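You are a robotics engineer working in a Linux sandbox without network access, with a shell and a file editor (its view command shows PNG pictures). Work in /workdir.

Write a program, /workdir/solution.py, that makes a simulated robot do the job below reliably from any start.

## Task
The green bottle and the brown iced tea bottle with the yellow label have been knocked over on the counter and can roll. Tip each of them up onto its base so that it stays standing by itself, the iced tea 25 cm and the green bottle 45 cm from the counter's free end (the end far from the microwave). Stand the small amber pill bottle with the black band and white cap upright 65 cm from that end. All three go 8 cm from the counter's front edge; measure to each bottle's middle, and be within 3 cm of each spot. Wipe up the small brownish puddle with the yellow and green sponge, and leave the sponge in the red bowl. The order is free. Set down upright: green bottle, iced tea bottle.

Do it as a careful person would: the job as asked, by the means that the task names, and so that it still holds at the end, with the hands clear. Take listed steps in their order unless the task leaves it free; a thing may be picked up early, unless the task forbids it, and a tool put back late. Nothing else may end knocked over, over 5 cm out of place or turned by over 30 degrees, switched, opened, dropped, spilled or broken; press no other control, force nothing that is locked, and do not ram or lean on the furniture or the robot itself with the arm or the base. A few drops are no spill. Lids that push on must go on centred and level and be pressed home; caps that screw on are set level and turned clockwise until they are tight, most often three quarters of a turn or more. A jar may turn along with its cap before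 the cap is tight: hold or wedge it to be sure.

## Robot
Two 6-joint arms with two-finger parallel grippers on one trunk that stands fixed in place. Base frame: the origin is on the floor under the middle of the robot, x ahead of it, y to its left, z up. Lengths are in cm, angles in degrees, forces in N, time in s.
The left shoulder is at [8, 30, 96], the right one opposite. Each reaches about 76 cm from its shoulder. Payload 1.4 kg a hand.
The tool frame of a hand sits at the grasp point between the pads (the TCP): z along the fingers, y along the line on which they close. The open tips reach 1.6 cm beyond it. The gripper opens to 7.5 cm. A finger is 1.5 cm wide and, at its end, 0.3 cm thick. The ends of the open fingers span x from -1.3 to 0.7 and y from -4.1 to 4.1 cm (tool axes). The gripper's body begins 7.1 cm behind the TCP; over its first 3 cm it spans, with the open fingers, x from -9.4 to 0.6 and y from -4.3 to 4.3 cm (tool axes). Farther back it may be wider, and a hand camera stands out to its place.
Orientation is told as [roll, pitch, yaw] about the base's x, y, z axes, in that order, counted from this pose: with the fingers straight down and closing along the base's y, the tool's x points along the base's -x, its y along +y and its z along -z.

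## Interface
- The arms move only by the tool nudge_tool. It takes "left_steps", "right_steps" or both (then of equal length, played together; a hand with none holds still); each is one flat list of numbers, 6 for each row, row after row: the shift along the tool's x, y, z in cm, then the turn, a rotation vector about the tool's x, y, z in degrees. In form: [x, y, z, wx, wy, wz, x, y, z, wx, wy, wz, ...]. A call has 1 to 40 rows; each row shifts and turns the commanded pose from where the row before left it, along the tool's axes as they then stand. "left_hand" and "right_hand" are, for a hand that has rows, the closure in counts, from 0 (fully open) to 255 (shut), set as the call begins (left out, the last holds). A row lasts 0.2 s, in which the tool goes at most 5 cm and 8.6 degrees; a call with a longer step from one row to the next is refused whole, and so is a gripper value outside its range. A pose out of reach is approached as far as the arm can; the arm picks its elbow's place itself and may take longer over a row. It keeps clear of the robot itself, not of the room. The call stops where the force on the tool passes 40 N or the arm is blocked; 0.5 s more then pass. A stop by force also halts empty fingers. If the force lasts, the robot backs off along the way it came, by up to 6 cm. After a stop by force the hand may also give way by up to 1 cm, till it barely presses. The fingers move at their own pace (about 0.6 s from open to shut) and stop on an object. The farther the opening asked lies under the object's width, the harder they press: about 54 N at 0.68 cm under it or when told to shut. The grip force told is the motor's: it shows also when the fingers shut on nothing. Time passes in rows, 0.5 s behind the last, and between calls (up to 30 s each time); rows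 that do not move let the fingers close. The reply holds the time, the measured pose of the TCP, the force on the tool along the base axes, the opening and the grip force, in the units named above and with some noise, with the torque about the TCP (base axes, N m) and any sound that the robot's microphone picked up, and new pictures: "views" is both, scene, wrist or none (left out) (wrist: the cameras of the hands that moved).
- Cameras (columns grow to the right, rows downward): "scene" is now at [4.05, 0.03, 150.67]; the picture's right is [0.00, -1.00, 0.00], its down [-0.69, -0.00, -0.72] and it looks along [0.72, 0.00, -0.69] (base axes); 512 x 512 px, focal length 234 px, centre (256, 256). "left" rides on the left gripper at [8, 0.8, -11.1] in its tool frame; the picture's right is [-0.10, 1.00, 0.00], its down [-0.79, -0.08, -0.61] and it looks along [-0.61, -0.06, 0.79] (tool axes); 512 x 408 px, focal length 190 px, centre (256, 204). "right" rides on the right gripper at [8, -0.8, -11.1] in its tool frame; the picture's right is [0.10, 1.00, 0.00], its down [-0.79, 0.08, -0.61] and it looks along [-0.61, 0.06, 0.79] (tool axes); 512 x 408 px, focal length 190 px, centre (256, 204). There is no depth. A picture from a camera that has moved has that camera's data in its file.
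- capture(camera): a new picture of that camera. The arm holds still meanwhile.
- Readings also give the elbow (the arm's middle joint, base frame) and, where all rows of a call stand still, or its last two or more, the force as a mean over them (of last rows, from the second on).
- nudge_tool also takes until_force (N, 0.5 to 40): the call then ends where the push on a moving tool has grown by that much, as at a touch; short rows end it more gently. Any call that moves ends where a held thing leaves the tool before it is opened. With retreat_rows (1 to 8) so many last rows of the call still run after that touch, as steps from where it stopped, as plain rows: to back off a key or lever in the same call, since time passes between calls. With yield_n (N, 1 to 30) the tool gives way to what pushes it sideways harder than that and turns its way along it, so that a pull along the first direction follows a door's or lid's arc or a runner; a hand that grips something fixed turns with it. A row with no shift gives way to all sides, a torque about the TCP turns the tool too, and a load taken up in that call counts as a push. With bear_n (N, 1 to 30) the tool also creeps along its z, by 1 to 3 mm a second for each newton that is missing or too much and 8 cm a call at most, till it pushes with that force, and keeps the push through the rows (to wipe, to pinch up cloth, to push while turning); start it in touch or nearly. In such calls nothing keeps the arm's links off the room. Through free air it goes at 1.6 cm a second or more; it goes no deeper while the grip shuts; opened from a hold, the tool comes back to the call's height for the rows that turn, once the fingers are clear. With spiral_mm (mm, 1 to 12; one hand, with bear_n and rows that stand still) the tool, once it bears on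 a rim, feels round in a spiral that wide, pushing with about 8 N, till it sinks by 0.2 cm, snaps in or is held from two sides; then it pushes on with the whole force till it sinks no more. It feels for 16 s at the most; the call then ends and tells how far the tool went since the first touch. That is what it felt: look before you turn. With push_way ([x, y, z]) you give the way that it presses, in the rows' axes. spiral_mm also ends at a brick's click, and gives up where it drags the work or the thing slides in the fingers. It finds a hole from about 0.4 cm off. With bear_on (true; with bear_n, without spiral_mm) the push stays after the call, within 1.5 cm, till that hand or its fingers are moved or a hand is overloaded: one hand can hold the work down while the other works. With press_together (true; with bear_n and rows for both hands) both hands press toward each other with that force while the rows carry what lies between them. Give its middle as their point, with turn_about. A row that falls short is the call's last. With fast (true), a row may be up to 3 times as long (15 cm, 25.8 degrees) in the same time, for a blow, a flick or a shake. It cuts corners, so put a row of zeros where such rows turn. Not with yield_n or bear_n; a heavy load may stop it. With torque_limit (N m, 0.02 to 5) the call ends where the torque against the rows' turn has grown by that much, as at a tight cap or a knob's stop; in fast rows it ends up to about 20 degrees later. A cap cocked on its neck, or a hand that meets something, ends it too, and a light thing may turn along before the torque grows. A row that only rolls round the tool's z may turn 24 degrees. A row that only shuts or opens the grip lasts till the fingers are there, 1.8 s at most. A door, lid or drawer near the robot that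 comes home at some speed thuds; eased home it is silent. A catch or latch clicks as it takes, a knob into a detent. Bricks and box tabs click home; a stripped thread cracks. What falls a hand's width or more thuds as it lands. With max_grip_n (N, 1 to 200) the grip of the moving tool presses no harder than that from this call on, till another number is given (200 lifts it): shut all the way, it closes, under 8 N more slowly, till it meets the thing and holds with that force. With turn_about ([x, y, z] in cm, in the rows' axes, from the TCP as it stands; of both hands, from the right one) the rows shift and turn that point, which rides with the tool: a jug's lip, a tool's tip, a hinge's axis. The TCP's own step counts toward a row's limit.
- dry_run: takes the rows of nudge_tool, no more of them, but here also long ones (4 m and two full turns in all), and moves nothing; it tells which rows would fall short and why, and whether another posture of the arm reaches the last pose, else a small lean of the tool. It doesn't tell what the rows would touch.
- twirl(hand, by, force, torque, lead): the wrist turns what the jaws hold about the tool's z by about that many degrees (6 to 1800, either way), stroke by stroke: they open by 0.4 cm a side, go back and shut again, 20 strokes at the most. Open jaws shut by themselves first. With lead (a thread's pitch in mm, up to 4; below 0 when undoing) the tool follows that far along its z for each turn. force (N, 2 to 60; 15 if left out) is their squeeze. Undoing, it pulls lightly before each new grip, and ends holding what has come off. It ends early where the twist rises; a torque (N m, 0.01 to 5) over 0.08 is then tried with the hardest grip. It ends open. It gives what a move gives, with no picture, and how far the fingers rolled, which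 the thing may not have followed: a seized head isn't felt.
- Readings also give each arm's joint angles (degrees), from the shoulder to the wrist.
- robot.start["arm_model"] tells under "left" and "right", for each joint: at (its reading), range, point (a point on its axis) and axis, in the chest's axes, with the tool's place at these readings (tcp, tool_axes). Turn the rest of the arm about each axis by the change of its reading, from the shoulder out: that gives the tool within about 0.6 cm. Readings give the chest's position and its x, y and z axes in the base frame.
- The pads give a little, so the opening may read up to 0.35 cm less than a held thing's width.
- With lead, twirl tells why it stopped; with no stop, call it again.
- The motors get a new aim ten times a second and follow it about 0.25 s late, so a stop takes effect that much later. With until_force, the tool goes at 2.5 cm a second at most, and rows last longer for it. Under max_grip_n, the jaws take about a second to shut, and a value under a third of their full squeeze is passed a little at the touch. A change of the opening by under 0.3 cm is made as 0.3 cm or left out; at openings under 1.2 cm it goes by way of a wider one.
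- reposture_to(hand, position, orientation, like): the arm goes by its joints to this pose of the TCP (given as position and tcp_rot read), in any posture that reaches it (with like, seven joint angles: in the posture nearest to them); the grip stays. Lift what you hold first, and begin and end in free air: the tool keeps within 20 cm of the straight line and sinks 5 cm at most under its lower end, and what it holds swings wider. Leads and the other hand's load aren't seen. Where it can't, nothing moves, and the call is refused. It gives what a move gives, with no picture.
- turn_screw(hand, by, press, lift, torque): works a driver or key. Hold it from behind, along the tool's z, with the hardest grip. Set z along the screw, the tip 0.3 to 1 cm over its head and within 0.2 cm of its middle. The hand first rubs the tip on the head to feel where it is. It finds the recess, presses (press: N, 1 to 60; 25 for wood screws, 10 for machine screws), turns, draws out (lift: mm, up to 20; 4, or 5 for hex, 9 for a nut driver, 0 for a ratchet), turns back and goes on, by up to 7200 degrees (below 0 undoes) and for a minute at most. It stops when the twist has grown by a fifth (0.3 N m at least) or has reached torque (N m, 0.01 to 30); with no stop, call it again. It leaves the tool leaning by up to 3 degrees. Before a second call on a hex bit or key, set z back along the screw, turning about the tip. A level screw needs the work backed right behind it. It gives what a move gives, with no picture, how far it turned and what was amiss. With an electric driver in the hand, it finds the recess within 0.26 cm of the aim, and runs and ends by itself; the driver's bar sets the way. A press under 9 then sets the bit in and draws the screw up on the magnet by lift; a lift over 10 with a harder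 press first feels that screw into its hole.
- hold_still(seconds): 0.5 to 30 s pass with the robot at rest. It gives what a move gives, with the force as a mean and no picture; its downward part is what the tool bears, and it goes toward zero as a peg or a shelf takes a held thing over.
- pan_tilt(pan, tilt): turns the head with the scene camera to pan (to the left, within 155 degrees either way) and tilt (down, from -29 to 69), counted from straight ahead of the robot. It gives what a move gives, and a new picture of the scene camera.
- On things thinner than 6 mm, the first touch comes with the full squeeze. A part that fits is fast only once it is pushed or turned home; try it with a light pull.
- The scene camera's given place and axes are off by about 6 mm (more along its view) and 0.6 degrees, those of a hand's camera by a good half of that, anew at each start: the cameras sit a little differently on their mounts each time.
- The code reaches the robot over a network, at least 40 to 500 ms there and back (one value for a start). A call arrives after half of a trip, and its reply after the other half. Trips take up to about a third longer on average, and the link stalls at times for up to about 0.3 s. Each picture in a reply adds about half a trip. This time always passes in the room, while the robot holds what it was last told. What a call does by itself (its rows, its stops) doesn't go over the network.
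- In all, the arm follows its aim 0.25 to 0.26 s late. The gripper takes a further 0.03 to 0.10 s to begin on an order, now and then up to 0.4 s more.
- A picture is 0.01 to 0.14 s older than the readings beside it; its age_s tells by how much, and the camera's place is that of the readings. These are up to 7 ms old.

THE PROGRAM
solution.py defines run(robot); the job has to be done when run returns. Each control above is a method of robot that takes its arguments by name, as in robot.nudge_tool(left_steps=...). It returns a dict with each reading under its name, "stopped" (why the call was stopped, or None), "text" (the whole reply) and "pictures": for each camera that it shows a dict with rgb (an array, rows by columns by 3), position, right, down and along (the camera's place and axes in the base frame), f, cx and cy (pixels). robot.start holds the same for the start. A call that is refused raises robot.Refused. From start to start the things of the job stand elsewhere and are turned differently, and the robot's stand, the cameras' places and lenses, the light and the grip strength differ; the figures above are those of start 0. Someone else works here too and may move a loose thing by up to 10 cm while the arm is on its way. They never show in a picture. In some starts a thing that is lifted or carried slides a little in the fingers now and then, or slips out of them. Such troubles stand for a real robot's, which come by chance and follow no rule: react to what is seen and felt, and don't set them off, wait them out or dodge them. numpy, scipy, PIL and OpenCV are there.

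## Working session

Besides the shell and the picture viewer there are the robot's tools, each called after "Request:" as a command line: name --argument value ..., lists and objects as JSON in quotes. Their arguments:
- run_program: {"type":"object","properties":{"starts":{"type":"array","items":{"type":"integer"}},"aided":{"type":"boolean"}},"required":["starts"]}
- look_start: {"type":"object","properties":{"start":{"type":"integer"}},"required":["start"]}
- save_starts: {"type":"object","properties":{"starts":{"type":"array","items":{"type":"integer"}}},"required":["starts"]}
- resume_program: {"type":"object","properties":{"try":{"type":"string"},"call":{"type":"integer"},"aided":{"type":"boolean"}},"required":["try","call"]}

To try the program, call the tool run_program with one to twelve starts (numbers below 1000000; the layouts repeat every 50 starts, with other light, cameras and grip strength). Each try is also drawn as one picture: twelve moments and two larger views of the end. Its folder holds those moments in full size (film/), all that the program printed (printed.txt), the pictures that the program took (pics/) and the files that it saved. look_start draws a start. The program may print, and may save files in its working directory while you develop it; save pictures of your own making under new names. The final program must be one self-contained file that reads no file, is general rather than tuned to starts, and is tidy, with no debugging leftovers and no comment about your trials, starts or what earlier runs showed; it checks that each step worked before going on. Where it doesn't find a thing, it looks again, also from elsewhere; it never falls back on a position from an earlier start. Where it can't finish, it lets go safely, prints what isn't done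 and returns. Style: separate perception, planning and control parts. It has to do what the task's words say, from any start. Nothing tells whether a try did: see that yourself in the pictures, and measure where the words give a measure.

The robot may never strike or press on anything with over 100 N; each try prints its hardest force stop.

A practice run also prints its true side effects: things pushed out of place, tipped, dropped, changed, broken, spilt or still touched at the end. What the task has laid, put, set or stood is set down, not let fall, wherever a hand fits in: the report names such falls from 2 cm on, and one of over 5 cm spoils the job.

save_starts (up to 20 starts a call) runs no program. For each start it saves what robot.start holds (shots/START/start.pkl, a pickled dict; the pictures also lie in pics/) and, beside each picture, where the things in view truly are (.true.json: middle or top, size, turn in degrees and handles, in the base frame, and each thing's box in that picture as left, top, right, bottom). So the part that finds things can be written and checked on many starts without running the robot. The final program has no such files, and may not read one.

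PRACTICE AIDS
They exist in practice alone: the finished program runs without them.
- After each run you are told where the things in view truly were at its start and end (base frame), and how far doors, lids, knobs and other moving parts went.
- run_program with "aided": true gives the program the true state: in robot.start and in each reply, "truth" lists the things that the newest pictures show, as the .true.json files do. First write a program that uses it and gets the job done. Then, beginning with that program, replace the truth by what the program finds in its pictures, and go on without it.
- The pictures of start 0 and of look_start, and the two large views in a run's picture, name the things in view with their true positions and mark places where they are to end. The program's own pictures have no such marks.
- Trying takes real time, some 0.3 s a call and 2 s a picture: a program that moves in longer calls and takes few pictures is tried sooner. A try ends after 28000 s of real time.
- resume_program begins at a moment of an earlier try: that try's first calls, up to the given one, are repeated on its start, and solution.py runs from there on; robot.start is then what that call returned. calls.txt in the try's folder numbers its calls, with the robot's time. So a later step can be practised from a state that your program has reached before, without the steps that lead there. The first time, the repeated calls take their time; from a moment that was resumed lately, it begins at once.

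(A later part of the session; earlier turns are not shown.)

```bash
cd /workdir; cat parts/50_control.py parts/60_job.py
```

```text
# ======================================================================================
# Control
# ======================================================================================

STILL = np.zeros((1, 6))


class Hand:
    """One arm: follows tool paths and gives its newest readings."""

    def __init__(self, rig, side):
        self.rig, self.side, self.arm = rig, side, Arm(side)
        self.mount = self.grey = self.load = self.likeness = None

    def reading(self, name):
        return self.rig.reply[f"{self.side}_{name}"]

    @property
    def read_pose(self):
        return frame(turn("xyz", self.reading("tcp_rot")) @ FINGERS_DOWN, self.reading("position"))

    @property
    def pose(self):
        return self.arm.corrected(self.read_pose, self.read_pose, 1)

    @property
    def joints(self):
        return np.delete(self.reading("joint angles"), 2)

    @property
    def width(self):
        return self.reading("grip_width")

    @property
    def spheres(self):
        return [placed(self.pose, group) for group in self.arm.hand_spheres(self.width)]

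    @property
    def held(self):
        return [self.load.moved(self.pose)] if self.load else []

    def holds(self, kind):
        least = 2.0 if kind is SPONGE else kind.width - 1.0
        return least < self.width < kind.width + 0.8

    def nudge(self, rows, **options):
        steps = [float(value) for value in np.ravel(rows)]
        self.rig.reply = self.rig.robot.nudge_tool(**{f"{self.side}_steps": steps}, **options)
        if self.load and not self.holds(self.load.kind):
            raise Trouble(f"the {self.load.kind.name} has slipped from the fingers")
        if self.rig.reply["stopped"]:
            raise Trouble(f"the {self.side} arm was stopped: {self.rig.reply['stopped']}")
        return self.rig.reply

    def run(self, path, pace, **options):
        """Go along poses as the arm reads them, at about `pace` cm a row."""
        rows = paced_rows(path, pace)
        for first in range(0, len(rows), 40):
            if "out of reach" in self.nudge(rows[first:first + 40], **options)["text"]:
                return

    def calibrate(self):
        """Find the camera's pose on the hand, whose open fingers must be before the wall."""
        picture = self.nudge(STILL, views="wrist")["pictures"][self.side]
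        self.mount = find_mount(picture, np.linalg.inv(self.read_pose) @ camera_pose(picture))

    def follow(self, joints, pace=2.5):
        self.run(self.arm.forward(joints)[0], pace)
        if joint_distance(self.joints, joints[-1]) > 12:
            raise Trouble(f"the {self.side} arm did not arrive")

    def move(self, *targets, pace=1.2, **options):
        stops = [self.pose, *targets]
        path = np.vstack([line(a, b) for a, b in zip(stops, stops[1:])])
        self.run(self.arm.as_read(path), pace, **options)

    def settle(self, target, tolerance=0.25):
        """Go straight to a pose and take out what the soft joints leave over."""
        for _ in range(4):
            if close(self.pose, target, tolerance, 6 * tolerance):
                return
            self.move(target)
        if not close(self.pose, target, 1.5, 10):
            raise Trouble(f"the {self.side} hand did not arrive")

    def rise(self, height):
        """Go straight up, however much the arm sags or was bearing down."""
        goal = self.pose[2, 3] + height
        for _ in range(8):
            if self.pose[2, 3] > goal - 0.7:
                return
            self.move(shifted(self.pose, (goal - self.pose[2, 3]) * UP))
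        raise Trouble(f"the {self.side} hand does not come up")

    def bearing_down(self, force):
        return {"bear_n": force, "push_way": [float(v) for v in -self.pose[2, :3]]}

    def touch_down(self, force):
        """Lower the hand till what it holds rests on something."""
        for _ in range(4):
            height = self.pose[2, 3]
            self.nudge(STILL.repeat(6, 0), **self.bearing_down(force))
            if height - self.pose[2, 3] < 0.3:
                return

    def grip(self, opening, force=200, **options):
        closure = int(round(255 * (1 - min(opening / FULL_OPENING, 1))))
        self.nudge(STILL.repeat(5, 0), max_grip_n=force, **{f"{self.side}_hand": closure}, **options)


def paced_rows(path, pace):
    """Evenly paced steps along a dense path that start and end gently."""
    def steps(poses):
        step = np.linalg.inv(poses[:-1]) @ poses[1:]
        return np.hstack([step[:, :3, 3], twist_of(step[:, :3, :3])])

    fine = steps(path)
    size = np.maximum(np.linalg.norm(fine[:, :3], axis=1), np.linalg.norm(fine[:, 3:], axis=1) / 2.4)
    along = np.concatenate([[0], np.cumsum(size + 1e-6)])
    count = int(along[-1] / pace) + (3 if along[-1] > pace else 1)
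    speed = np.minimum(1, np.minimum(np.arange(count) + 1, count - np.arange(count)) / 3)
    marks = np.interp(np.concatenate([[0], np.cumsum(speed)]) / speed.sum() * along[-1],
                      along, np.arange(len(path)))
    index = np.minimum(marks.astype(int), len(fine) - 1)
    part = fine[index] * (marks - index)[:, None]
    return steps(path[index] @ frame(spin(part[:, 3:]), part[:, :3]))


class Rig:
    """The robot, with its two hands and three cameras."""

    def __init__(self, robot):
        self.robot, self.reply, self.pan = robot, robot.start, None
        self.hands = {side: Hand(self, side) for side in SIDES}

    def turn_head(self, pan, tilt):
        self.reply, self.pan = self.robot.pan_tilt(pan=float(pan), tilt=float(tilt)), pan

    def scene_view(self, counter=None):
        picture = self.reply["pictures"]["scene"]
        parts = [group for hand in self.hands.values()
                 for group in hand.spheres + hand.arm.link_spheres(hand.joints)]
        return View(picture, camera_pose(picture), parts, counter)

    def wrist_view(self, hand, counter):
        view = View(self.reply["pictures"][hand.side], hand.pose @ hand.mount, hand.spheres[:-1],
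                    counter, hand.grey)
        hand.grey = view.grey
        return view

# ======================================================================================
# The job
# ======================================================================================

GRIP_FORCE = {TEA: 45, GREEN: 40, PILLS: 30, SPONGE: 12}
HEAD_TILT = 45.0
LOOKOUT = np.array([0.0, -5.0, 55.0, 80.0, 90.0, -60.0])
FACING_WALL = np.array([-15.0, -25.0, 90.0, 50.0, 90.0, 0.0])
CLOSE_BY = 3.3      # over a grasp, where the fingertips are about to pass the thing
WIPING_LAG = 2.0    # by so much the soft arm trails when it drags the sponge
MOST_MOVES = 16


class Job:
    """Looks, handles one thing, takes the arms away and looks again, until nothing is left."""

    def __init__(self, robot):
        self.rig = Rig(robot)
        self.hands = self.rig.hands
        self.arms = [hand.arm for hand in self.hands.values()]
        self.troubles = (Trouble, robot.Refused)
        self.world, self.pan, self.puddle_seen = None, None, False

    # ---- looking ---------------------------------------------------------------------------

    def face_counter(self):
        """Turn the head so that it sees the counter's corner and the stretch in use."""
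        for _ in range(2):
            for turned in (0, -15, 15, -35, 35):
                self.rig.turn_head((self.pan or 0) + turned, HEAD_TILT)
                counter = find_counter(self.rig.scene_view())
                if counter:
                    break
            else:
                raise Trouble("the counter's edges are not in sight")
            if self.pan is not None:
                return counter
            self.pan = bearing(counter.point(40, 55))

    def survey(self):
        """Find everything anew; what is missing is sought from other points of view."""
        counter = self.face_counter()
        world = self.world = World(self.rig.scene_view(counter), counter, {}, [])
        note("counter", counter.pose[:3, 3], self.pan)
        for view in self.points_of_view():
            world.things = find_things(view, counter, world.things)
            if view is world.view:
                world.clutter = find_clutter(view, counter, world.others())
            if world.puddle is None:
                world.puddle = find_puddle(view, counter, world.others())
            self.puddle_seen |= world.puddle is not None
            shot(view, world.others())
            note("puddle", None if world.puddle is None else (len(world.puddle) / 9, *counter.local(world.puddle.mean(0))))
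            if len(world.things) == len(KINDS) and self.puddle_seen:
                return

    def points_of_view(self):
        """The scene view; then views with the head turned; then each hand's from above."""
        yield self.world.view
        pan = self.rig.pan
        for turned in (-30, 30):
            self.rig.turn_head(pan + turned, HEAD_TILT)
            view = self.rig.scene_view(self.world.counter)
            self.rig.turn_head(pan, HEAD_TILT)
            yield view
        for hand in self.hands.values():
            self.travel(hand, LOOKOUT)
            view, _ = self.look(hand)
            self.travel(hand, PARKED)
            yield view

    def look(self, hand):
        """A wrist view and a scene view; the first also tells where the hand really is."""
        world = self.world
        hand.nudge(STILL, views="both")
        wrist = self.rig.wrist_view(hand, world.counter)
        tool = locate_hand(wrist, hand.pose, world.view, world.counter, world.others() + hand.held)
        note("look", hand.side, hand.joints, None if tool is None else pose_gap(tool, hand.pose))
        if tool is not None:
            hand.arm.learn(hand.joints, tool)
        wrist.pose = hand.pose @ hand.mount
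        return wrist, self.rig.scene_view(world.counter)

    def update(self, hand, watched=None):
        """Place the load, a watched thing, and whatever else is seen to have been moved."""
        wrist, scene = self.look(hand)
        if hand.load:
            hand.load = hand.likeness.follow(wrist, hand.pose, hand.load)
        for kind, thing in self.world.things.items():
            others = self.world.others(kind) + hand.held
            if kind is watched:
                thing = find_again([wrist, scene], thing, others)
            elif not self.world.sponge_in_bowl and is_gone(scene, thing, others):
                thing = find_again([scene, wrist], thing, others)
            if thing is None:
                raise Trouble(f"the {kind.name} is no longer where it was")
            if thing is not self.world.things[kind]: note("  moved", kind.name, thing.middle - self.world.things[kind].middle, angle_between(thing.axis, self.world.things[kind].axis))
            self.world.things[kind] = thing
        shot(wrist, self.world.others() + hand.held)
        shot(scene, self.world.others() + hand.held)

    # ---- handling --------------------------------------------------------------------------

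    def travel(self, hand, joints):
        space = Space(hand.arm, self.world.counter, self.world.others(), (), hand.width, hand.load)
        hand.follow(space.route(hand.joints, joints), 1.5 if hand.load else 2.5)

    def aim(self, hand, kind, grasp, target):
        """Look at a thing from near by, and fit the grasp to what is seen."""
        self.update(hand, kind)
        grasp = best_grasp([hand.arm], self.world, self.world.things[kind], target, grasp.tool)
        if grasp is None:
            raise Trouble(f"the {hand.side} hand cannot take the {kind.name} where it is now")
        note("aim", grasp.score, grasp.tool[:3, 3], grasp.tool[:3, 2])
        return grasp

    def reach(self, hand, kind, grasp, target):
        """Bring the open fingers round a thing; the grasp that they are then in."""
        for _ in range(5):
            tall = self.world.things[kind].tall
            self.travel(hand, hand.arm.joints(hover(grasp.tool, tall)))
            grasp = self.aim(hand, kind, grasp, target)
            if tall != self.world.things[kind].tall or not close(hand.pose, hover(grasp.tool, tall), 3, 8):
                continue
            hand.settle(hover(grasp.tool, tall), 0.3 if tall else 0.6)
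            if not tall:
                hand.settle(shifted(grasp.tool, CLOSE_BY * UP), 0.4 if kind is SPONGE else 0.25)
            if kind is SPONGE:
                grasp = self.aim(hand, kind, grasp, target)
                if not close(hand.pose, shifted(grasp.tool, CLOSE_BY * UP), 2, 8):
                    continue
                hand.settle(shifted(grasp.tool, CLOSE_BY * UP), 0.2)
            hand.move(grasp.tool)
            hand.settle(grasp.tool, 0.3)
            return grasp
        raise Trouble(f"the {hand.side} hand does not come to rest over the {kind.name}")

    def take(self, hand, kind, grasp, target):
        """Grip a thing so that it can go to its target, and lift it."""
        note("grasp", kind.name, hand.side, grasp.score, grasp.tool[:3, 3], grasp.tool[:3, 2])
        grasp = self.reach(hand, kind, grasp, target)
        hand.grip(0, GRIP_FORCE[kind], views="wrist")
        note("gripped", hand.width, hand.pose[:3, 3] - grasp.tool[:3, 3])
        if not hand.holds(kind) or hand.width < SPONGE.height - 0.15:
            raise Trouble(f"the fingers have missed the {kind.name}")
        del self.world.things[kind]
        miss = (np.linalg.inv(hand.pose) @ grasp.tool)[:3, 3]
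        hand.load = gripped = Thing(kind, shifted(grasp.grip, miss * [1, 0, 1]))
        hand.likeness = Likeness(self.rig.wrist_view(hand, self.world.counter), *hand.held)
        hand.rise(LIFT)
        self.update(hand)
        if not hand.likeness.recognised or not close(hand.load.pose, gripped.pose, 1.5, 12):
            raise Trouble(f"the {kind.name} has slid in the fingers")

    def carry(self, hand, target):
        """Bring the load just over a target, given as a function; the tool's poses there."""
        like = None
        for _ in range(6):
            site = target()
            tools, score = site.best(hand.arm, self.world, hand.load.pose, like)
            if not np.isfinite(score):
                raise Trouble(f"the {hand.load.kind.name} cannot get to its place in this grip")
            note("carry", score, tools[0][:3, 3], tools[0][:3, 2])
            if like is not None and close(hand.pose, site.above(tools[0]), 3, 10):
                hand.settle(site.above(tools[0]), 0.4)
                return site, tools
            like = tools[0]
            self.travel(hand, hand.arm.joints(site.above(like)))
            self.update(hand, site.bowl and BOWL)
        raise Trouble(f"the {hand.load.kind.name} does not come to rest over its place")

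    def put(self, hand, target):
        """Set the load down, let go, and draw the hand back."""
        for _ in range(3):
            site, (tool,) = self.carry(hand, target)
            if site.bowl:
                hand.settle(tool, 0.4)
                break
            hand.settle(shifted(tool, UP), 0.4)
            hand.touch_down(4)
            note("down", hand.pose[:3, 3] - tool[:3, 3], hand.width)
            if site.tall:
                self.update(hand)
            if not site.tall or angle_between(hand.held[0].axis, UP) < 7:
                break
            hand.rise(LIFT)
        (thing,), hand.load = hand.held, None
        self.world.things[thing.kind] = thing
        hand.grip(site.opening)
        away = site.above(hand.pose) if site.bowl else hover(hand.pose, thing.tall)
        if site.opening < FULL_OPENING:
            hand.rise(1.5)
            hand.grip(FULL_OPENING)
        hand.settle(away, 1.0)

    def wipe(self, hand):
        """The sponge is only ever pulled: pushed, the slanting fingers would dig in."""
        _, tools = self.carry(hand, lambda: across_puddle(self.world))
        for ends in tools.reshape(-1, 2, 4, 4):
            near, far = sorted(ends, key=lambda tool: tool[:3, 3] @ tool[:3, 2])
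            hand.settle(shifted(far, 1.5 * UP), 0.6)
            hand.touch_down(3)
            note("down", hand.pose[:3, 3] - far[:3, 3], hand.width)
            stroke = near[:3, 3] - far[:3, 3]
            hand.move(shifted(hand.pose, stroke + WIPING_LAG * unit(stroke)), **hand.bearing_down(3))
            note("wiped", hand.pose[:3, 3] - near[:3, 3], hand.width, np.linalg.norm(stroke), hand.reading("wrist_force"))
            hand.rise(LIFT)

    def topple(self, hand, grasp, target):
        """Lay a sponge that stands on its edge flat, by a push of the open fingers round it."""
        tool = self.reach(hand, SPONGE, grasp, target).tool
        hand.move(shifted(tool, 6.5 * toppling_way(self.world)))
        hand.settle(hover(hand.pose, False), 1.0)

    def handle(self, hand, kind, grasp, detour):
        """Bring a thing to its target or to a stopover. After wiping, the sponge is laid aside,
        so that the counter can be checked and the sponge be gripped anew for the bowl."""
        world = self.world
        target = detour or target_of(self.arms, world, kind)
        if world.things[kind].on_edge:
            return self.topple(hand, grasp, target)
        self.take(hand, kind, grasp, target)
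        if not detour and kind is SPONGE and world.puddle is not None:
            self.wipe(hand)
            detour = stopover(self.arms, world, hand.held[0], into_bowl(self.arms, world))
        self.put(hand, lambda: detour or target_of(self.arms, world, kind))

    # ---- when something has gone wrong -------------------------------------------------------

    def set_aside(self, hand):
        """Put the load on a free place, standing if that can be done."""
        thing = hand.held[0]
        for upright in (True, False) if thing.kind in BOTTLES else (True,):
            site, _ = free_places(self.world, thing, upright)
            if np.isfinite(site.best(hand.arm, self.world, hand.load.pose)[1]):
                return self.put(hand, lambda: site)
        raise Trouble(f"there is no free place for the {thing.kind.name}")

    def let_go(self, hand):
        """Open the hand where it is, with any load lowered first, and back off."""
        if hand.load and hand.holds(hand.load.kind):
            hand.touch_down(4)
        for thing in hand.held:
            self.world.clutter += [cylinder(thing.middle, 12, thing.kind.width),
                                   cylinder(thing.middle, 3, thing.kind.height * thing.tall + 1)]
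        hand.load = None
        hand.grip(FULL_OPENING)
        hand.settle(way_out(hand.arm, self.world, hand.pose), 1.0)

    def clear_away(self, hand):
        """Get a hand empty and parked, by the gentlest way that works."""
        for attempt in range(4):
            try:
                if attempt == 0 and hand.load and hand.holds(hand.load.kind) and hand.likeness.recognised:
                    self.set_aside(hand)
                elif joint_distance(hand.joints, PARKED) > 10:
                    self.let_go(hand)
                return self.travel(hand, PARKED)
            except self.troubles as trouble:
                print(f"While clearing away: {trouble}")

    # ---- the whole ---------------------------------------------------------------------------

    def work(self):
        for hand in self.hands.values():
            hand.follow(joint_line(hand.joints, FACING_WALL))
            hand.calibrate()
            hand.follow(joint_line(hand.joints, PARKED))
        self.survey()
        failures = dict.fromkeys(KINDS, 0)
        for _ in range(MOST_MOVES):
            move = next_move(self.arms, self.world, sorted(open_tasks(self.world), key=failures.get))
            if move is None:
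                return
            kind, grasp, detour = move
            hand = self.hands[grasp.arm.side]
            try:
                self.handle(hand, kind, grasp, detour)
                self.travel(hand, PARKED)
            except self.troubles as trouble:
                print(f"Starting over with the {kind.name}: {trouble}")
                failures[kind] += 1
                self.clear_away(hand)
            self.survey()

    def report(self):
        undone = list(open_tasks(self.world).values()) if self.world else ["the whole job"]
        if self.world and not self.puddle_seen:
            undone.append("no puddle was found, so none was wiped up")
        print("Not done: " + "; ".join(undone) if undone else "The job is done.")


def run(robot):
    job = Job(robot)
    try:
        job.work()
    except job.troubles as trouble:
        print(f"Stopping: {trouble}")
        for hand in job.hands.values() if job.world else ():
            job.clear_away(hand)
    job.report()
```

```bash
cd /workdir; cat dev/spy.py dev/sub.py dev/n.sh dev/t_plan.py dev/rep.py dev/only_sponge.py
```

```text
# ---- development only ----
import pickle, traceback, time as _time
np.set_printoptions(precision=2, suppress=True, linewidth=200)
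_LOG, _N = [], [0]
_NOTES = None
def note(*a):
    print(f"[{len(_LOG)}]", *[("%.2f" % x if isinstance(x, (float, np.floating)) else np.round(x, 2) if isinstance(x, tuple) else x) for x in a], file=_NOTES, flush=True)
def shot(view, things):
    im = np.clip(view.rgb * 80, 0, 255); im[..., 2] += 50 * (1 - view.free); im = np.clip(im, 0, 255).astype('u1')
    for t in things:
        for c, p in t.kind.parts:
            o = view.outline(transform(t.pose, p))
            cv2.polylines(im, [(np.clip(o, -3000, 3000) * 16).astype('i4')], True, (255, 0, 255), 1, cv2.LINE_AA, 4)
    cv2.imwrite('fit_%03d_%d.png' % (len(_LOG), _N[0]), im[..., ::-1]); _N[0] += 1
class _Spy:
    def __init__(self, robot):
        self._r, self.start, self.Refused = robot, robot.start, robot.Refused
        self._t = open('calls_full.txt', 'w')
    def __getattr__(self, name):
        def call(**k):
            r = getattr(self._r, name)(**k)
            _LOG.append((name, k, r))
            s = 'left' if 'left_steps' in k else 'right'
            self._t.write(f"[{len(_LOG)}] {name} {({a: (len(b) // 6 if 'steps' in a else b) for a, b in k.items()})} t={r.get('time')} p={r.get(s + '_position')} F={r.get(s + '_wrist_force')} w={r.get(s + '_grip_width')} g={r.get(s + '_grip_force')} stop={r.get('stopped')} | {r['text'][:r['text'].find('time')][:300]!r}\n"); self._t.flush()
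            if r.get('stopped') or 'sound' in r: note('  reply:', r.get('stopped'), r.get('sound'))
            return r
        return call
_run = run
_print = print
def print(*a, **k):
    if 'file' not in k: _print(f'[{len(_LOG)}] ###', *a, file=_NOTES, flush=True)
    _print(*a, **k)
def run(robot):
    global _NOTES
    _NOTES = open('notes.txt', 'w')
    try:
        _run(_Spy(robot))
    except Exception:
        traceback.print_exc(file=__import__('sys').stdout)
    finally:
        pickle.dump((robot.start, _LOG), open('log.pkl', 'wb'))
def sub(f,*pairs):
    f='/workdir/parts/'+f; s=open(f).read()
    for a,b in zip(pairs[::2],pairs[1::2]):
        assert a in s,(f,a)
        s=s.replace(a,b)
    open(f,'w').write(s)
def cut(f,a,b,new):
    f='/workdir/parts/'+f; s=open(f).read(); i=s.index(a); j=s.index(b,i) if b else len(s)
    open(f,'w').write(s[:i]+new+s[j:])
#!/bin/bash
# dev/n.sh run from to
f=/workdir/runs/$1/notes.txt; [ -f $f ] || f=/workdir/runs/$1/printed.txt
grep -v "sponge share\|found None\|\] counter\|puddle None" $f | awk -v a=${2:-0} -v b=${3:-9999} '{n=substr($1,2)+0; if($1!~/^\[/) n=l; l=n; if(n>=a&&n<=b) print}' | sed 's/  */ /g; s/\[ /[/g; s/ bottle//' | cut -c1-150
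from common import *
arms=list(ARMS.values())
def gd(g):
    a=g.grip; return '%s %.2f th%3.0f'%(g.arm.side[0],g.score,np.degrees(np.arccos(-g.tool[2,2])))
for s in list(range(50))[int(sys.argv[1])::int(sys.argv[2])]:
    w=true_world(s); out='%2d %s'%(s,w.counter.pose[:2,3].round().astype(int))
    for k in (GREEN,TEA,PILLS):
        t0=time.time(); t=w.things[k]; goal=upright_on_spot(w,k); g=best_grasp(arms,w,t,goal)
        out+=' | '+('NONE' if g is None else gd(g)); w.things[k]=standing(k,w.counter.spot(k))
    out+=''
    t=w.things[SPONGE]; goal=across_puddle(w); g=best_grasp(arms,w,t,goal)
    out+=' | wipe '+('NONE' if g is None else gd(g))+''
    if g:
        B=into_bowl(arms,w); out+=' direct %.2f'%B.best(g.arm,w,g.grip)[1]
        S=stopover(arms,w,t,B); P,sc=S.best(g.arm,w,g.grip)
        if not np.isfinite(sc): out+=' no stopover (%d)'%len(S.poses)
        else:
            t=w.things[SPONGE]=Thing(SPONGE,P[0]@g.grip); out+=' stop %.2f %s %.1fs'%(sc,w.counter.local(t.middle)[:2].round(),time.time()-t0); t0=time.time()
            g=best_grasp(arms,w,t,B)
            if g is None: out+=' NONE'
            else:
                P,sc=B.best(g.arm,w,g.grip); e=Thing(SPONGE,P[0]@g.grip); b=w.things[BOWL]
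                out+=' | bowl r%.0f %s rel %.2f h %.1f short %.1f pitch %.0f th %.0f %.1fs'%(np.hypot(*(b.middle-g.arm.base)[:2]),gd(g),sc,e.middle[2]-92.5,np.hypot(*(e.middle-b.middle)[:2]),angle_between(e.axis,UP),np.degrees(np.arccos(-P[0][2,2])),time.time()-t0)
    print(out,flush=True)
from common import *
def note(*a): print(*a)
def shot(*a): pass
class Fake:
    def __init__(s,start): s.start=start
def open_run(name):
    start,LOG=pickle.load(open(f'/workdir/runs/{name}/log.pkl','rb'))
    return Rig(Fake(start)),[None]+[r for _,_,r in LOG],[None]+[k for _,k,_ in LOG]
def truth(r):
    t=r.get('truth') or []
    if isinstance(t,dict): t=t['things']
    return {x['name']:x for x in t}
NAME={TEA:'iced tea bottle',GREEN:'green bottle',PILLS:'pill bottle',SPONGE:'sponge',BOWL:'red bowl'}
CAP={TEA:'lid',GREEN:'green bottle cap',PILLS:'pill bottle cap'}
def true_thing(r,kind):
    t=r.get('truth') or []; t=t['things'] if isinstance(t,dict) else t
    b=[x for x in t if x['name']==NAME[kind]]
    if not b: return None
    c=np.array(b[0]['centre'])
    if kind not in CAP: return Thing(kind,frame(position=c-UP*kind.height/2))
    caps=[np.array(x['centre']) for x in t if x['name']==CAP[kind] and np.linalg.norm(np.array(x['centre'])-c)<12]
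    if not caps: return None
    ax=unit(caps[0]-c); return Thing(kind,axis_frame(ax,c-ax*(kind.height/2-0.15)))
_open_tasks = open_tasks
def open_tasks(world):
    return {k: v for k, v in _open_tasks(world).items() if k is SPONGE}
```

```bash
cd /workdir; export OMP_NUM_THREADS=1; cp -r parts old/parts_ctx6; (cd dev; cat common.py | head -60; (python3 t_plan.py 0 2 > /tmp/plan_a0.txt & python3 t_plan.py 1 2 > /tmp/plan_b0.txt; wait)); cat /tmp/plan_a0.txt /tmp/plan_b0.txt | sort -n | cut -c1-230
```

```text
def note(*a): pass
def shot(*a): pass
import pickle,json,sys,glob,os,time
for f in sorted(glob.glob('/workdir/parts/*.py')):
    exec(compile(open(f).read(),f,'exec'))
np.set_printoptions(precision=2,suppress=True,linewidth=200)
ARMS={s:Arm(s) for s in SIDES}
def load(s):
    d=pickle.load(open(f'/workdir/shots/{s}/start.pkl','rb')); t={}
    for c in ['left','right','scene']:
        t.update({x['name']:x for x in json.load(open(f'/workdir/shots/{s}/pics/000_{c}.true.json'))['things']})
    o=np.array(t['counter top']['top'][:2])+[-35.5,-67]
    cs=np.array(t['sponge']['corners']); e=max([cs[1]-cs[0],cs[2]-cs[1]],key=lambda v:np.hypot(*v[:2]))
    T={TEA:lying(TEA,np.array(t['iced tea bottle']['centre'][:2])+[-.15,0],183),GREEN:lying(GREEN,np.array(t['green bottle']['centre'][:2])+[-.2,0],181.5),
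       PILLS:standing(PILLS,t['pill bottle']['centre']),BOWL:standing(BOWL,t['red bowl']['centre']),SPONGE:standing(SPONGE,t['sponge']['centre'],np.degrees(np.arctan2(e[1],e[0])))}
    return d,T,Counter(frame(position=[*o,COUNTER_TOP]))
ALL=sorted(int(s) for s in os.listdir('/workdir/shots'))
def true_world(s):
    d,T,C=load(s)
    def cyl(x,y,r,h): return standing(Kind('x',((None,band(0,h,r)),),((0,h,None,r),)),C.point(x,y))
    g=grid((-6,6),(-6,6),3,0.).reshape(-1,3); g=g[(g[:,0]/4)**2+(g[:,1]/5.5)**2<1]
    return World(None,C,T,[cyl(44,45,4,12),cyl(45,25,4,12),cyl(35,130,6,25)],g+C.point(24.5,90))
def robot_parts(r,sides=SIDES,links=True):
    parts=[]
    for s in sides:
        T=frame(turn('xyz',r[s+'_tcp_rot'])@FINGERS_DOWN,r[s+'_position'])
        g=ARMS[s].hand_spheres(r[s+'_grip_width'])
        parts+=[placed(T,x) for x in (g if links else g[:-1])]
        if links: parts+=ARMS[s].link_spheres(np.delete(r[s+'_joint angles'],2))
    return parts
def draw(view,things,k=1,gain=90):
    im=np.clip(view.rgb*gain,0,255); im[...,2]+=40*(1-view.free); im=np.clip(im,0,255).astype('u1')
    im=cv2.resize(im,None,fx=k,fy=k,interpolation=cv2.INTER_CUBIC)
    for t in things:
        for c,p in t.kind.parts:
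            o=(view.outline(transform(t.pose,p))+.5)*k-.5
            cv2.polylines(im,[(np.clip(o,-3000,3000)*16).astype('i4')],True,(255,0,255),1,cv2.LINE_AA,4)
    return im
def desc(T):
    z=T[:3,2]; return 'az%4.0f th%3.0f'%(bearing(z),np.degrees(np.arccos(-z[2])))
 0 [ 33 -50] | r 1.91 th 45 | r 1.77 th 25 | l 1.90 th 60 | wipe l 1.98 th 40 direct -inf stop 0.99 [ 11. 105.] 11.6s | bowl r71 l 0.91 th 55 rel 0.20 h 6.2 short 0.0 pitch 8 th 63 2.6s
 1 [ 33 -50] | r 1.91 th 45 | r 1.77 th 25 | l 1.90 th 60 | wipe l 1.98 th 40 direct -inf stop 0.99 [ 8. 95.] 11.7s | bowl r72 l 0.62 th 60 rel -0.08 h 7.0 short 0.0 pitch 8 th 68 3.3s
 2 [ 33 -40] | l 1.96 th 40 | r 1.87 th 25 | l 1.90 th 60 | wipe l 1.95 th 45 direct 0.00 stop 0.98 [ 11. 100.] 12.6s | bowl r69 l 1.25 th 45 rel 0.36 h 4.9 short 0.0 pitch 16 th 61 2.3s
 3 [ 33 -40] | l 1.96 th 40 | r 1.87 th 25 | l 1.90 th 60 | wipe l 1.95 th 45 direct -inf stop 0.99 [  8. 100.] 11.3s | bowl r74 l 0.50 th 60 rel -0.20 h 7.0 short 0.8 pitch 8 th 68 4.7s
 4 [ 28 -65] | r 1.99 th 35 | r 1.58 th 25 | l 1.90 th 60 | wipe l 1.55 th 45 direct -inf stop 0.96 [11. 80.] 16.7s | bowl r72 r 0.66 th 65 rel 0.13 h 6.2 short 0.8 pitch 0 th 65 4.1s
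 5 [ 33 -50] | r 1.91 th 45 | r 1.77 th 25 | l 1.90 th 60 | wipe l 1.70 th 45 direct -inf stop 0.98 [ 8. 90.] 11.2s | bowl r75 l 0.02 th 45 rel -0.75 h 8.0 short 1.6 pitch 24 th 69 3.3s
 6 [ 33 -40] | l 1.96 th 40 | r 1.87 th 25 | l 1.90 th 60 | wipe l 1.95 th 45 direct -0.37 stop 0.98 [11. 80.] 11.2s | bowl r71 l 0.81 th 65 rel 0.22 h 5.5 short 0.0 pitch 0 th 65 2.7s
 7 [ 33 -55] | r 1.99 th 35 | r 1.75 th 25 | l 1.90 th 60 | wipe l 1.98 th 40 direct 0.20 stop 0.99 [ 8. 85.] 12.7s | bowl r68 l 1.45 th 60 rel 0.64 h 4.9 short 0.0 pitch 0 th 60 2.6s
 8 [ 28 -45] | l 1.89 th 35 | r 1.69 th 25 | l 1.90 th 60 | wipe l 2.00 th 35 direct 0.32 stop 0.99 [ 8. 90.] 13.0s | bowl r66 l 1.70 th 50 rel 0.77 h 4.3 short 0.0 pitch 8 th 58 2.4s
 9 [ 33 -50] | r 1.91 th 45 | r 1.77 th 25 | l 1.90 th 60 | wipe l 1.98 th 40 direct 0.20 stop 0.99 [  8. 100.] 12.7s | bowl r68 l 1.25 th 45 rel 0.36 h 5.5 short 0.0 pitch 16 th 61 3.0s
10 [ 33 -50] | r 1.91 th 45 | r 1.77 th 25 | l 1.90 th 60 | wipe l 1.68 th 45 direct 0.29 stop 0.99 [ 8. 85.] 12.7s | bowl r67 l 1.62 th 50 rel 0.70 h 4.3 short 0.0 pitch 8 th 58 2.6s
11 [ 33 -55] | r 1.99 th 35 | r 1.75 th 25 | l 1.90 th 60 | wipe l 1.98 th 40 direct 0.41 stop 0.99 [  8. 100.] 12.4s | bowl r65 l 1.70 th 50 rel 0.77 h 4.3 short 0.0 pitch 8 th 58 2.5s
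12 [ 33 -50] | r 1.91 th 45 | r 1.77 th 25 | l 1.90 th 60 | wipe l 1.98 th 40 direct 0.20 stop 0.98 [ 8. 95.] 13.0s | bowl r68 l 1.45 th 60 rel 0.64 h 4.9 short 0.0 pitch 0 th 60 2.7s
13 [ 28 -25] | l 1.99 th 35 | r 1.44 th 28 | l 1.90 th 60 | wipe l 1.63 th 45 direct 0.15 stop 0.99 [ 8. 80.] 14.7s | bowl r69 l 1.25 th 45 rel 0.36 h 4.9 short 0.0 pitch 16 th 61 3.2s
14 [ 33 -50] | r 1.91 th 45 | r 1.77 th 25 | l 1.90 th 60 | wipe l 1.98 th 40 direct -inf stop 0.98 [ 8. 95.] 12.9s | bowl r73 l 0.62 th 60 rel -0.08 h 7.0 short 0.0 pitch 8 th 68 3.6s
15 [ 33 -50] | r 1.91 th 45 | r 1.77 th 25 | l 1.90 th 60 | wipe l 1.19 th 45 direct 0.29 stop 0.99 [ 8. 95.] 14.2s | bowl r66 l 1.66 th 50 rel 0.74 h 4.3 short 0.0 pitch 8 th 58 2.9s
16 [ 28 -45] | l 1.89 th 35 | r 1.69 th 25 | l 1.90 th 60 | wipe l 2.00 th 35 direct -inf stop 0.98 [ 11. 100.] 12.0s | bowl r71 l 0.91 th 55 rel 0.20 h 6.2 short 0.0 pitch 8 th 63 3.0s
17 [ 33 -60] | r 1.99 th 35 | r 1.87 th 25 | l 1.90 th 60 | wipe l 1.98 th 40 direct -inf stop 0.99 [ 8. 80.] 10.9s | bowl r74 l 0.37 th 60 rel -0.33 h 7.0 short 0.8 pitch 8 th 68 4.5s
18 [ 33 -55] | r 1.99 th 35 | r 1.75 th 25 | l 1.90 th 60 | wipe l 1.98 th 40 direct -inf stop 0.98 [ 8. 90.] 11.7s | bowl r73 l 0.50 th 60 rel -0.20 h 7.0 short 0.8 pitch 8 th 68 3.0s
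19 [ 33 -50] | r 1.91 th 45 | r 1.77 th 25 | l 1.90 th 60 | wipe l 1.63 th 45 direct -inf stop 0.99 [  8. 100.] 10.9s | bowl r73 l 0.62 th 60 rel -0.08 h 7.0 short 0.0 pitch 8 th 68 3.2s
20 [ 33 -50] | r 1.91 th 45 | r 1.77 th 25 | l 1.90 th 60 | wipe l 1.98 th 40 direct 0.20 stop 0.99 [  8. 100.] 11.4s | bowl r69 l 1.25 th 45 rel 0.36 h 4.9 short 0.0 pitch 16 th 61 2.8s
21 [ 28 -45] | l 1.89 th 35 | r 1.69 th 25 | l 1.90 th 60 | wipe l 0.59 th 45 direct 0.36 stop 0.97 [ 8. 85.] 12.7s | bowl r65 l 1.70 th 50 rel 0.77 h 4.3 short 0.0 pitch 8 th 58 2.5s
22 [ 33 -50] | r 1.91 th 45 | r 1.77 th 25 | l 1.90 th 60 | wipe l 1.98 th 40 direct -inf stop 0.99 [ 8. 95.] 11.1s | bowl r74 l 0.25 th 60 rel -0.44 h 6.2 short 0.8 pitch 8 th 68 3.3s
23 [ 28 -55] | r 1.88 th 40 | r 1.59 th 25 | l 1.90 th 60 | wipe l 1.85 th 35 direct 0.32 stop 0.99 [11. 80.] 13.4s | bowl r64 l 1.72 th 45 rel 0.77 h 4.3 short 0.0 pitch 8 th 53 2.7s
24 [ 33 -60] | r 1.99 th 35 | r 1.87 th 25 | l 1.90 th 60 | wipe l 1.98 th 40 direct 0.08 stop 0.99 [ 8. 90.] 11.8s | bowl r70 l 1.16 th 60 rel 0.46 h 5.5 short 0.0 pitch 0 th 60 3.7s
25 [ 33 -50] | r 1.91 th 45 | r 1.77 th 25 | l 1.90 th 60 | wipe l 1.98 th 40 direct -inf stop 0.98 [ 11. 100.] 11.8s | bowl r71 l 0.97 th 55 rel 0.20 h 5.5 short 0.0 pitch 8 th 63 3.0s
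26 [ 33 -50] | r 1.91 th 45 | r 1.77 th 25 | l 1.90 th 60 | wipe l 1.82 th 40 direct 0.20 stop 0.98 [ 8. 85.] 13.4s | bowl r67 l 1.45 th 60 rel 0.64 h 4.9 short 0.0 pitch 0 th 60 2.6s
27 [ 28 -45] | l 1.89 th 35 | r 1.69 th 25 | l 1.90 th 60 | wipe l 2.00 th 35 direct 0.32 stop 1.00 [  8. 100.] 14.0s | bowl r63 l 1.72 th 45 rel 0.77 h 4.3 short 0.0 pitch 8 th 53 3.1s
28 [ 28 -45] | l 1.89 th 35 | r 1.69 th 25 | l 1.90 th 60 | wipe l 1.83 th 35 direct 0.20 stop 0.99 [ 8. 80.] 14.6s | bowl r66 l 1.70 th 50 rel 0.77 h 4.3 short 0.0 pitch 8 th 58 2.7s
29 [ 33 -40] | l 1.96 th 40 | r 1.87 th 25 | l 1.90 th 60 | wipe l 1.95 th 45 direct 0.50 stop 0.99 [ 8. 90.] 14.1s | bowl r66 l 1.70 th 50 rel 0.77 h 4.3 short 0.0 pitch 8 th 58 2.8s
30 [ 28 -45] | l 1.89 th 35 | r 1.69 th 25 | l 1.90 th 60 | wipe l 1.83 th 40 direct -inf stop 0.97 [11. 80.] 13.3s | bowl r71 l 0.91 th 55 rel 0.20 h 6.2 short 0.0 pitch 8 th 63 2.9s
31 [ 33 -55] | r 1.99 th 35 | r 1.75 th 25 | l 1.90 th 60 | wipe l 1.98 th 40 direct -inf stop 0.99 [ 8. 80.] 12.5s | bowl r71 l 0.83 th 65 rel 0.24 h 5.5 short 0.0 pitch 0 th 65 3.9s
32 [ 28 -65] | r 1.99 th 35 | r 1.58 th 25 | l 1.90 th 60 | wipe l 1.00 th 35 direct -inf stop 0.99 [ 8. 85.] 12.5s | bowl r73 l 0.50 th 60 rel -0.20 h 7.0 short 0.8 pitch 8 th 68 4.9s
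33 [ 33 -50] | r 1.91 th 45 | r 1.77 th 25 | l 1.90 th 60 | wipe l 1.98 th 40 direct -inf stop 0.97 [11. 80.] 12.0s | bowl r72 l 0.79 th 65 rel 0.26 h 5.5 short 0.0 pitch 0 th 65 3.1s
34 [ 33 -60] | r 1.99 th 35 | r 1.87 th 25 | l 1.90 th 60 | wipe NONE
35 [ 33 -55] | r 1.99 th 35 | r 1.75 th 25 | l 1.90 th 60 | wipe l 1.98 th 40 direct -inf stop 0.99 [ 8. 90.] 13.8s | bowl r74 l 0.29 th 60 rel -0.40 h 7.0 short 0.8 pitch 8 th 68 4.1s
36 [ 33 -40] | l 1.96 th 40 | r 1.87 th 25 | l 1.90 th 60 | wipe l 1.80 th 45 direct -0.25 stop 0.99 [ 11. 100.] 14.9s | bowl r71 l 0.91 th 55 rel 0.20 h 6.2 short 0.0 pitch 8 th 63 3.0s
37 [ 33 -70] | r 1.99 th 35 | r 1.87 th 25 | l 1.90 th 60 | wipe l 1.98 th 40 direct -inf stop 0.97 [11. 80.] 10.8s | bowl r77 r -0.26 th 65 rel -0.79 h 8.0 short 2.4 pitch 8 th 73 3.4s
38 [ 33 -50] | r 1.91 th 45 | r 1.77 th 25 | l 1.90 th 60 | wipe l 1.81 th 40 direct -inf stop 0.99 [ 8. 90.] 11.1s | bowl r73 l 0.50 th 60 rel -0.20 h 7.0 short 0.8 pitch 8 th 68 2.8s
39 [ 33 -50] | r 1.91 th 45 | r 1.77 th 25 | l 1.90 th 60 | wipe l 1.98 th 40 direct -inf stop 0.99 [ 8. 90.] 9.7s | bowl r75 l -0.03 th 70 rel -0.31 h 6.2 short 0.8 pitch 0 th 70 3.2s
40 [ 33 -50] | r 1.91 th 45 | r 1.77 th 25 | l 1.90 th 60 | wipe l 1.98 th 40 direct -inf stop 0.99 [11. 80.] 10.3s | bowl r74 l 0.26 th 60 rel -0.43 h 7.0 short 0.8 pitch 8 th 68 2.6s
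41 [ 33 -70] | r 1.99 th 35 | r 1.87 th 25 | l 1.90 th 60 | wipe l 0.59 th 45 direct -inf stop 0.97 [ 8. 90.] 11.3s | bowl r75 r 0.18 th 60 rel -0.52 h 6.2 short 0.8 pitch 8 th 68 5.0s
42 [ 33 -55] | r 1.99 th 35 | r 1.75 th 25 | l 1.90 th 60 | wipe l 1.98 th 40 direct -inf stop 1.00 [  8. 100.] 9.9s | bowl r76 l -0.14 th 65 rel -0.73 h 8.0 short 2.4 pitch 8 th 73 3.3s
43 [ 33 -50] | r 1.91 th 45 | r 1.77 th 25 | l 1.90 th 60 | wipe l 1.98 th 40 direct -inf stop 0.97 [ 11. 100.] 12.8s | bowl r71 l 0.91 th 55 rel 0.20 h 6.2 short 0.0 pitch 8 th 63 2.8s
44 [ 33 -60] | r 1.99 th 35 | r 1.87 th 25 | l 1.90 th 60 | wipe l 1.98 th 40 direct 0.20 stop 0.99 [  8. 100.] 14.4s | bowl r67 l 1.51 th 60 rel 0.64 h 4.9 short 0.0 pitch 0 th 60 3.1s
45 [ 33 -50] | r 1.91 th 45 | r 1.77 th 25 | l 1.90 th 60 | wipe l 0.82 th 45 direct 0.50 stop 0.99 [ 8. 80.] 15.7s | bowl r64 l 1.70 th 50 rel 0.77 h 4.3 short 0.0 pitch 8 th 58 3.5s
46 [ 33 -60] | r 1.99 th 35 | r 1.87 th 25 | l 1.90 th 60 | wipe l 1.98 th 40 direct -0.32 stop 0.98 [11. 80.] 14.5s | bowl r70 l 1.07 th 55 rel 0.30 h 5.5 short 0.0 pitch 8 th 63 3.1s
47 [ 33 -70] | r 1.99 th 35 | r 1.87 th 25 | l 1.90 th 60 | wipe l 1.98 th 40 direct -inf stop 0.98 [ 11. 100.] 18.4s | bowl r72 l 0.79 th 65 rel 0.26 h 5.5 short 0.0 pitch 0 th 65 4.5s
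48 [ 28 -65] | r 1.99 th 35 | r 1.58 th 25 | l 1.90 th 60 | wipe l 1.03 th 35 direct 0.62 stop 0.99 [ 8. 85.] 27.4s | bowl r64 l 1.70 th 50 rel 0.77 h 4.3 short 0.0 pitch 8 th 58 4.7s
49 [ 33 -70] | r 1.99 th 35 | r 1.87 th 25 | l 1.90 th 60 | wipe l 1.82 th 40 direct -inf stop 0.99 [11. 80.] 16.6s | bowl r76 r -0.22 th 65 rel -0.75 h 7.0 short 0.8 pitch 8 th 73 6.1s
```

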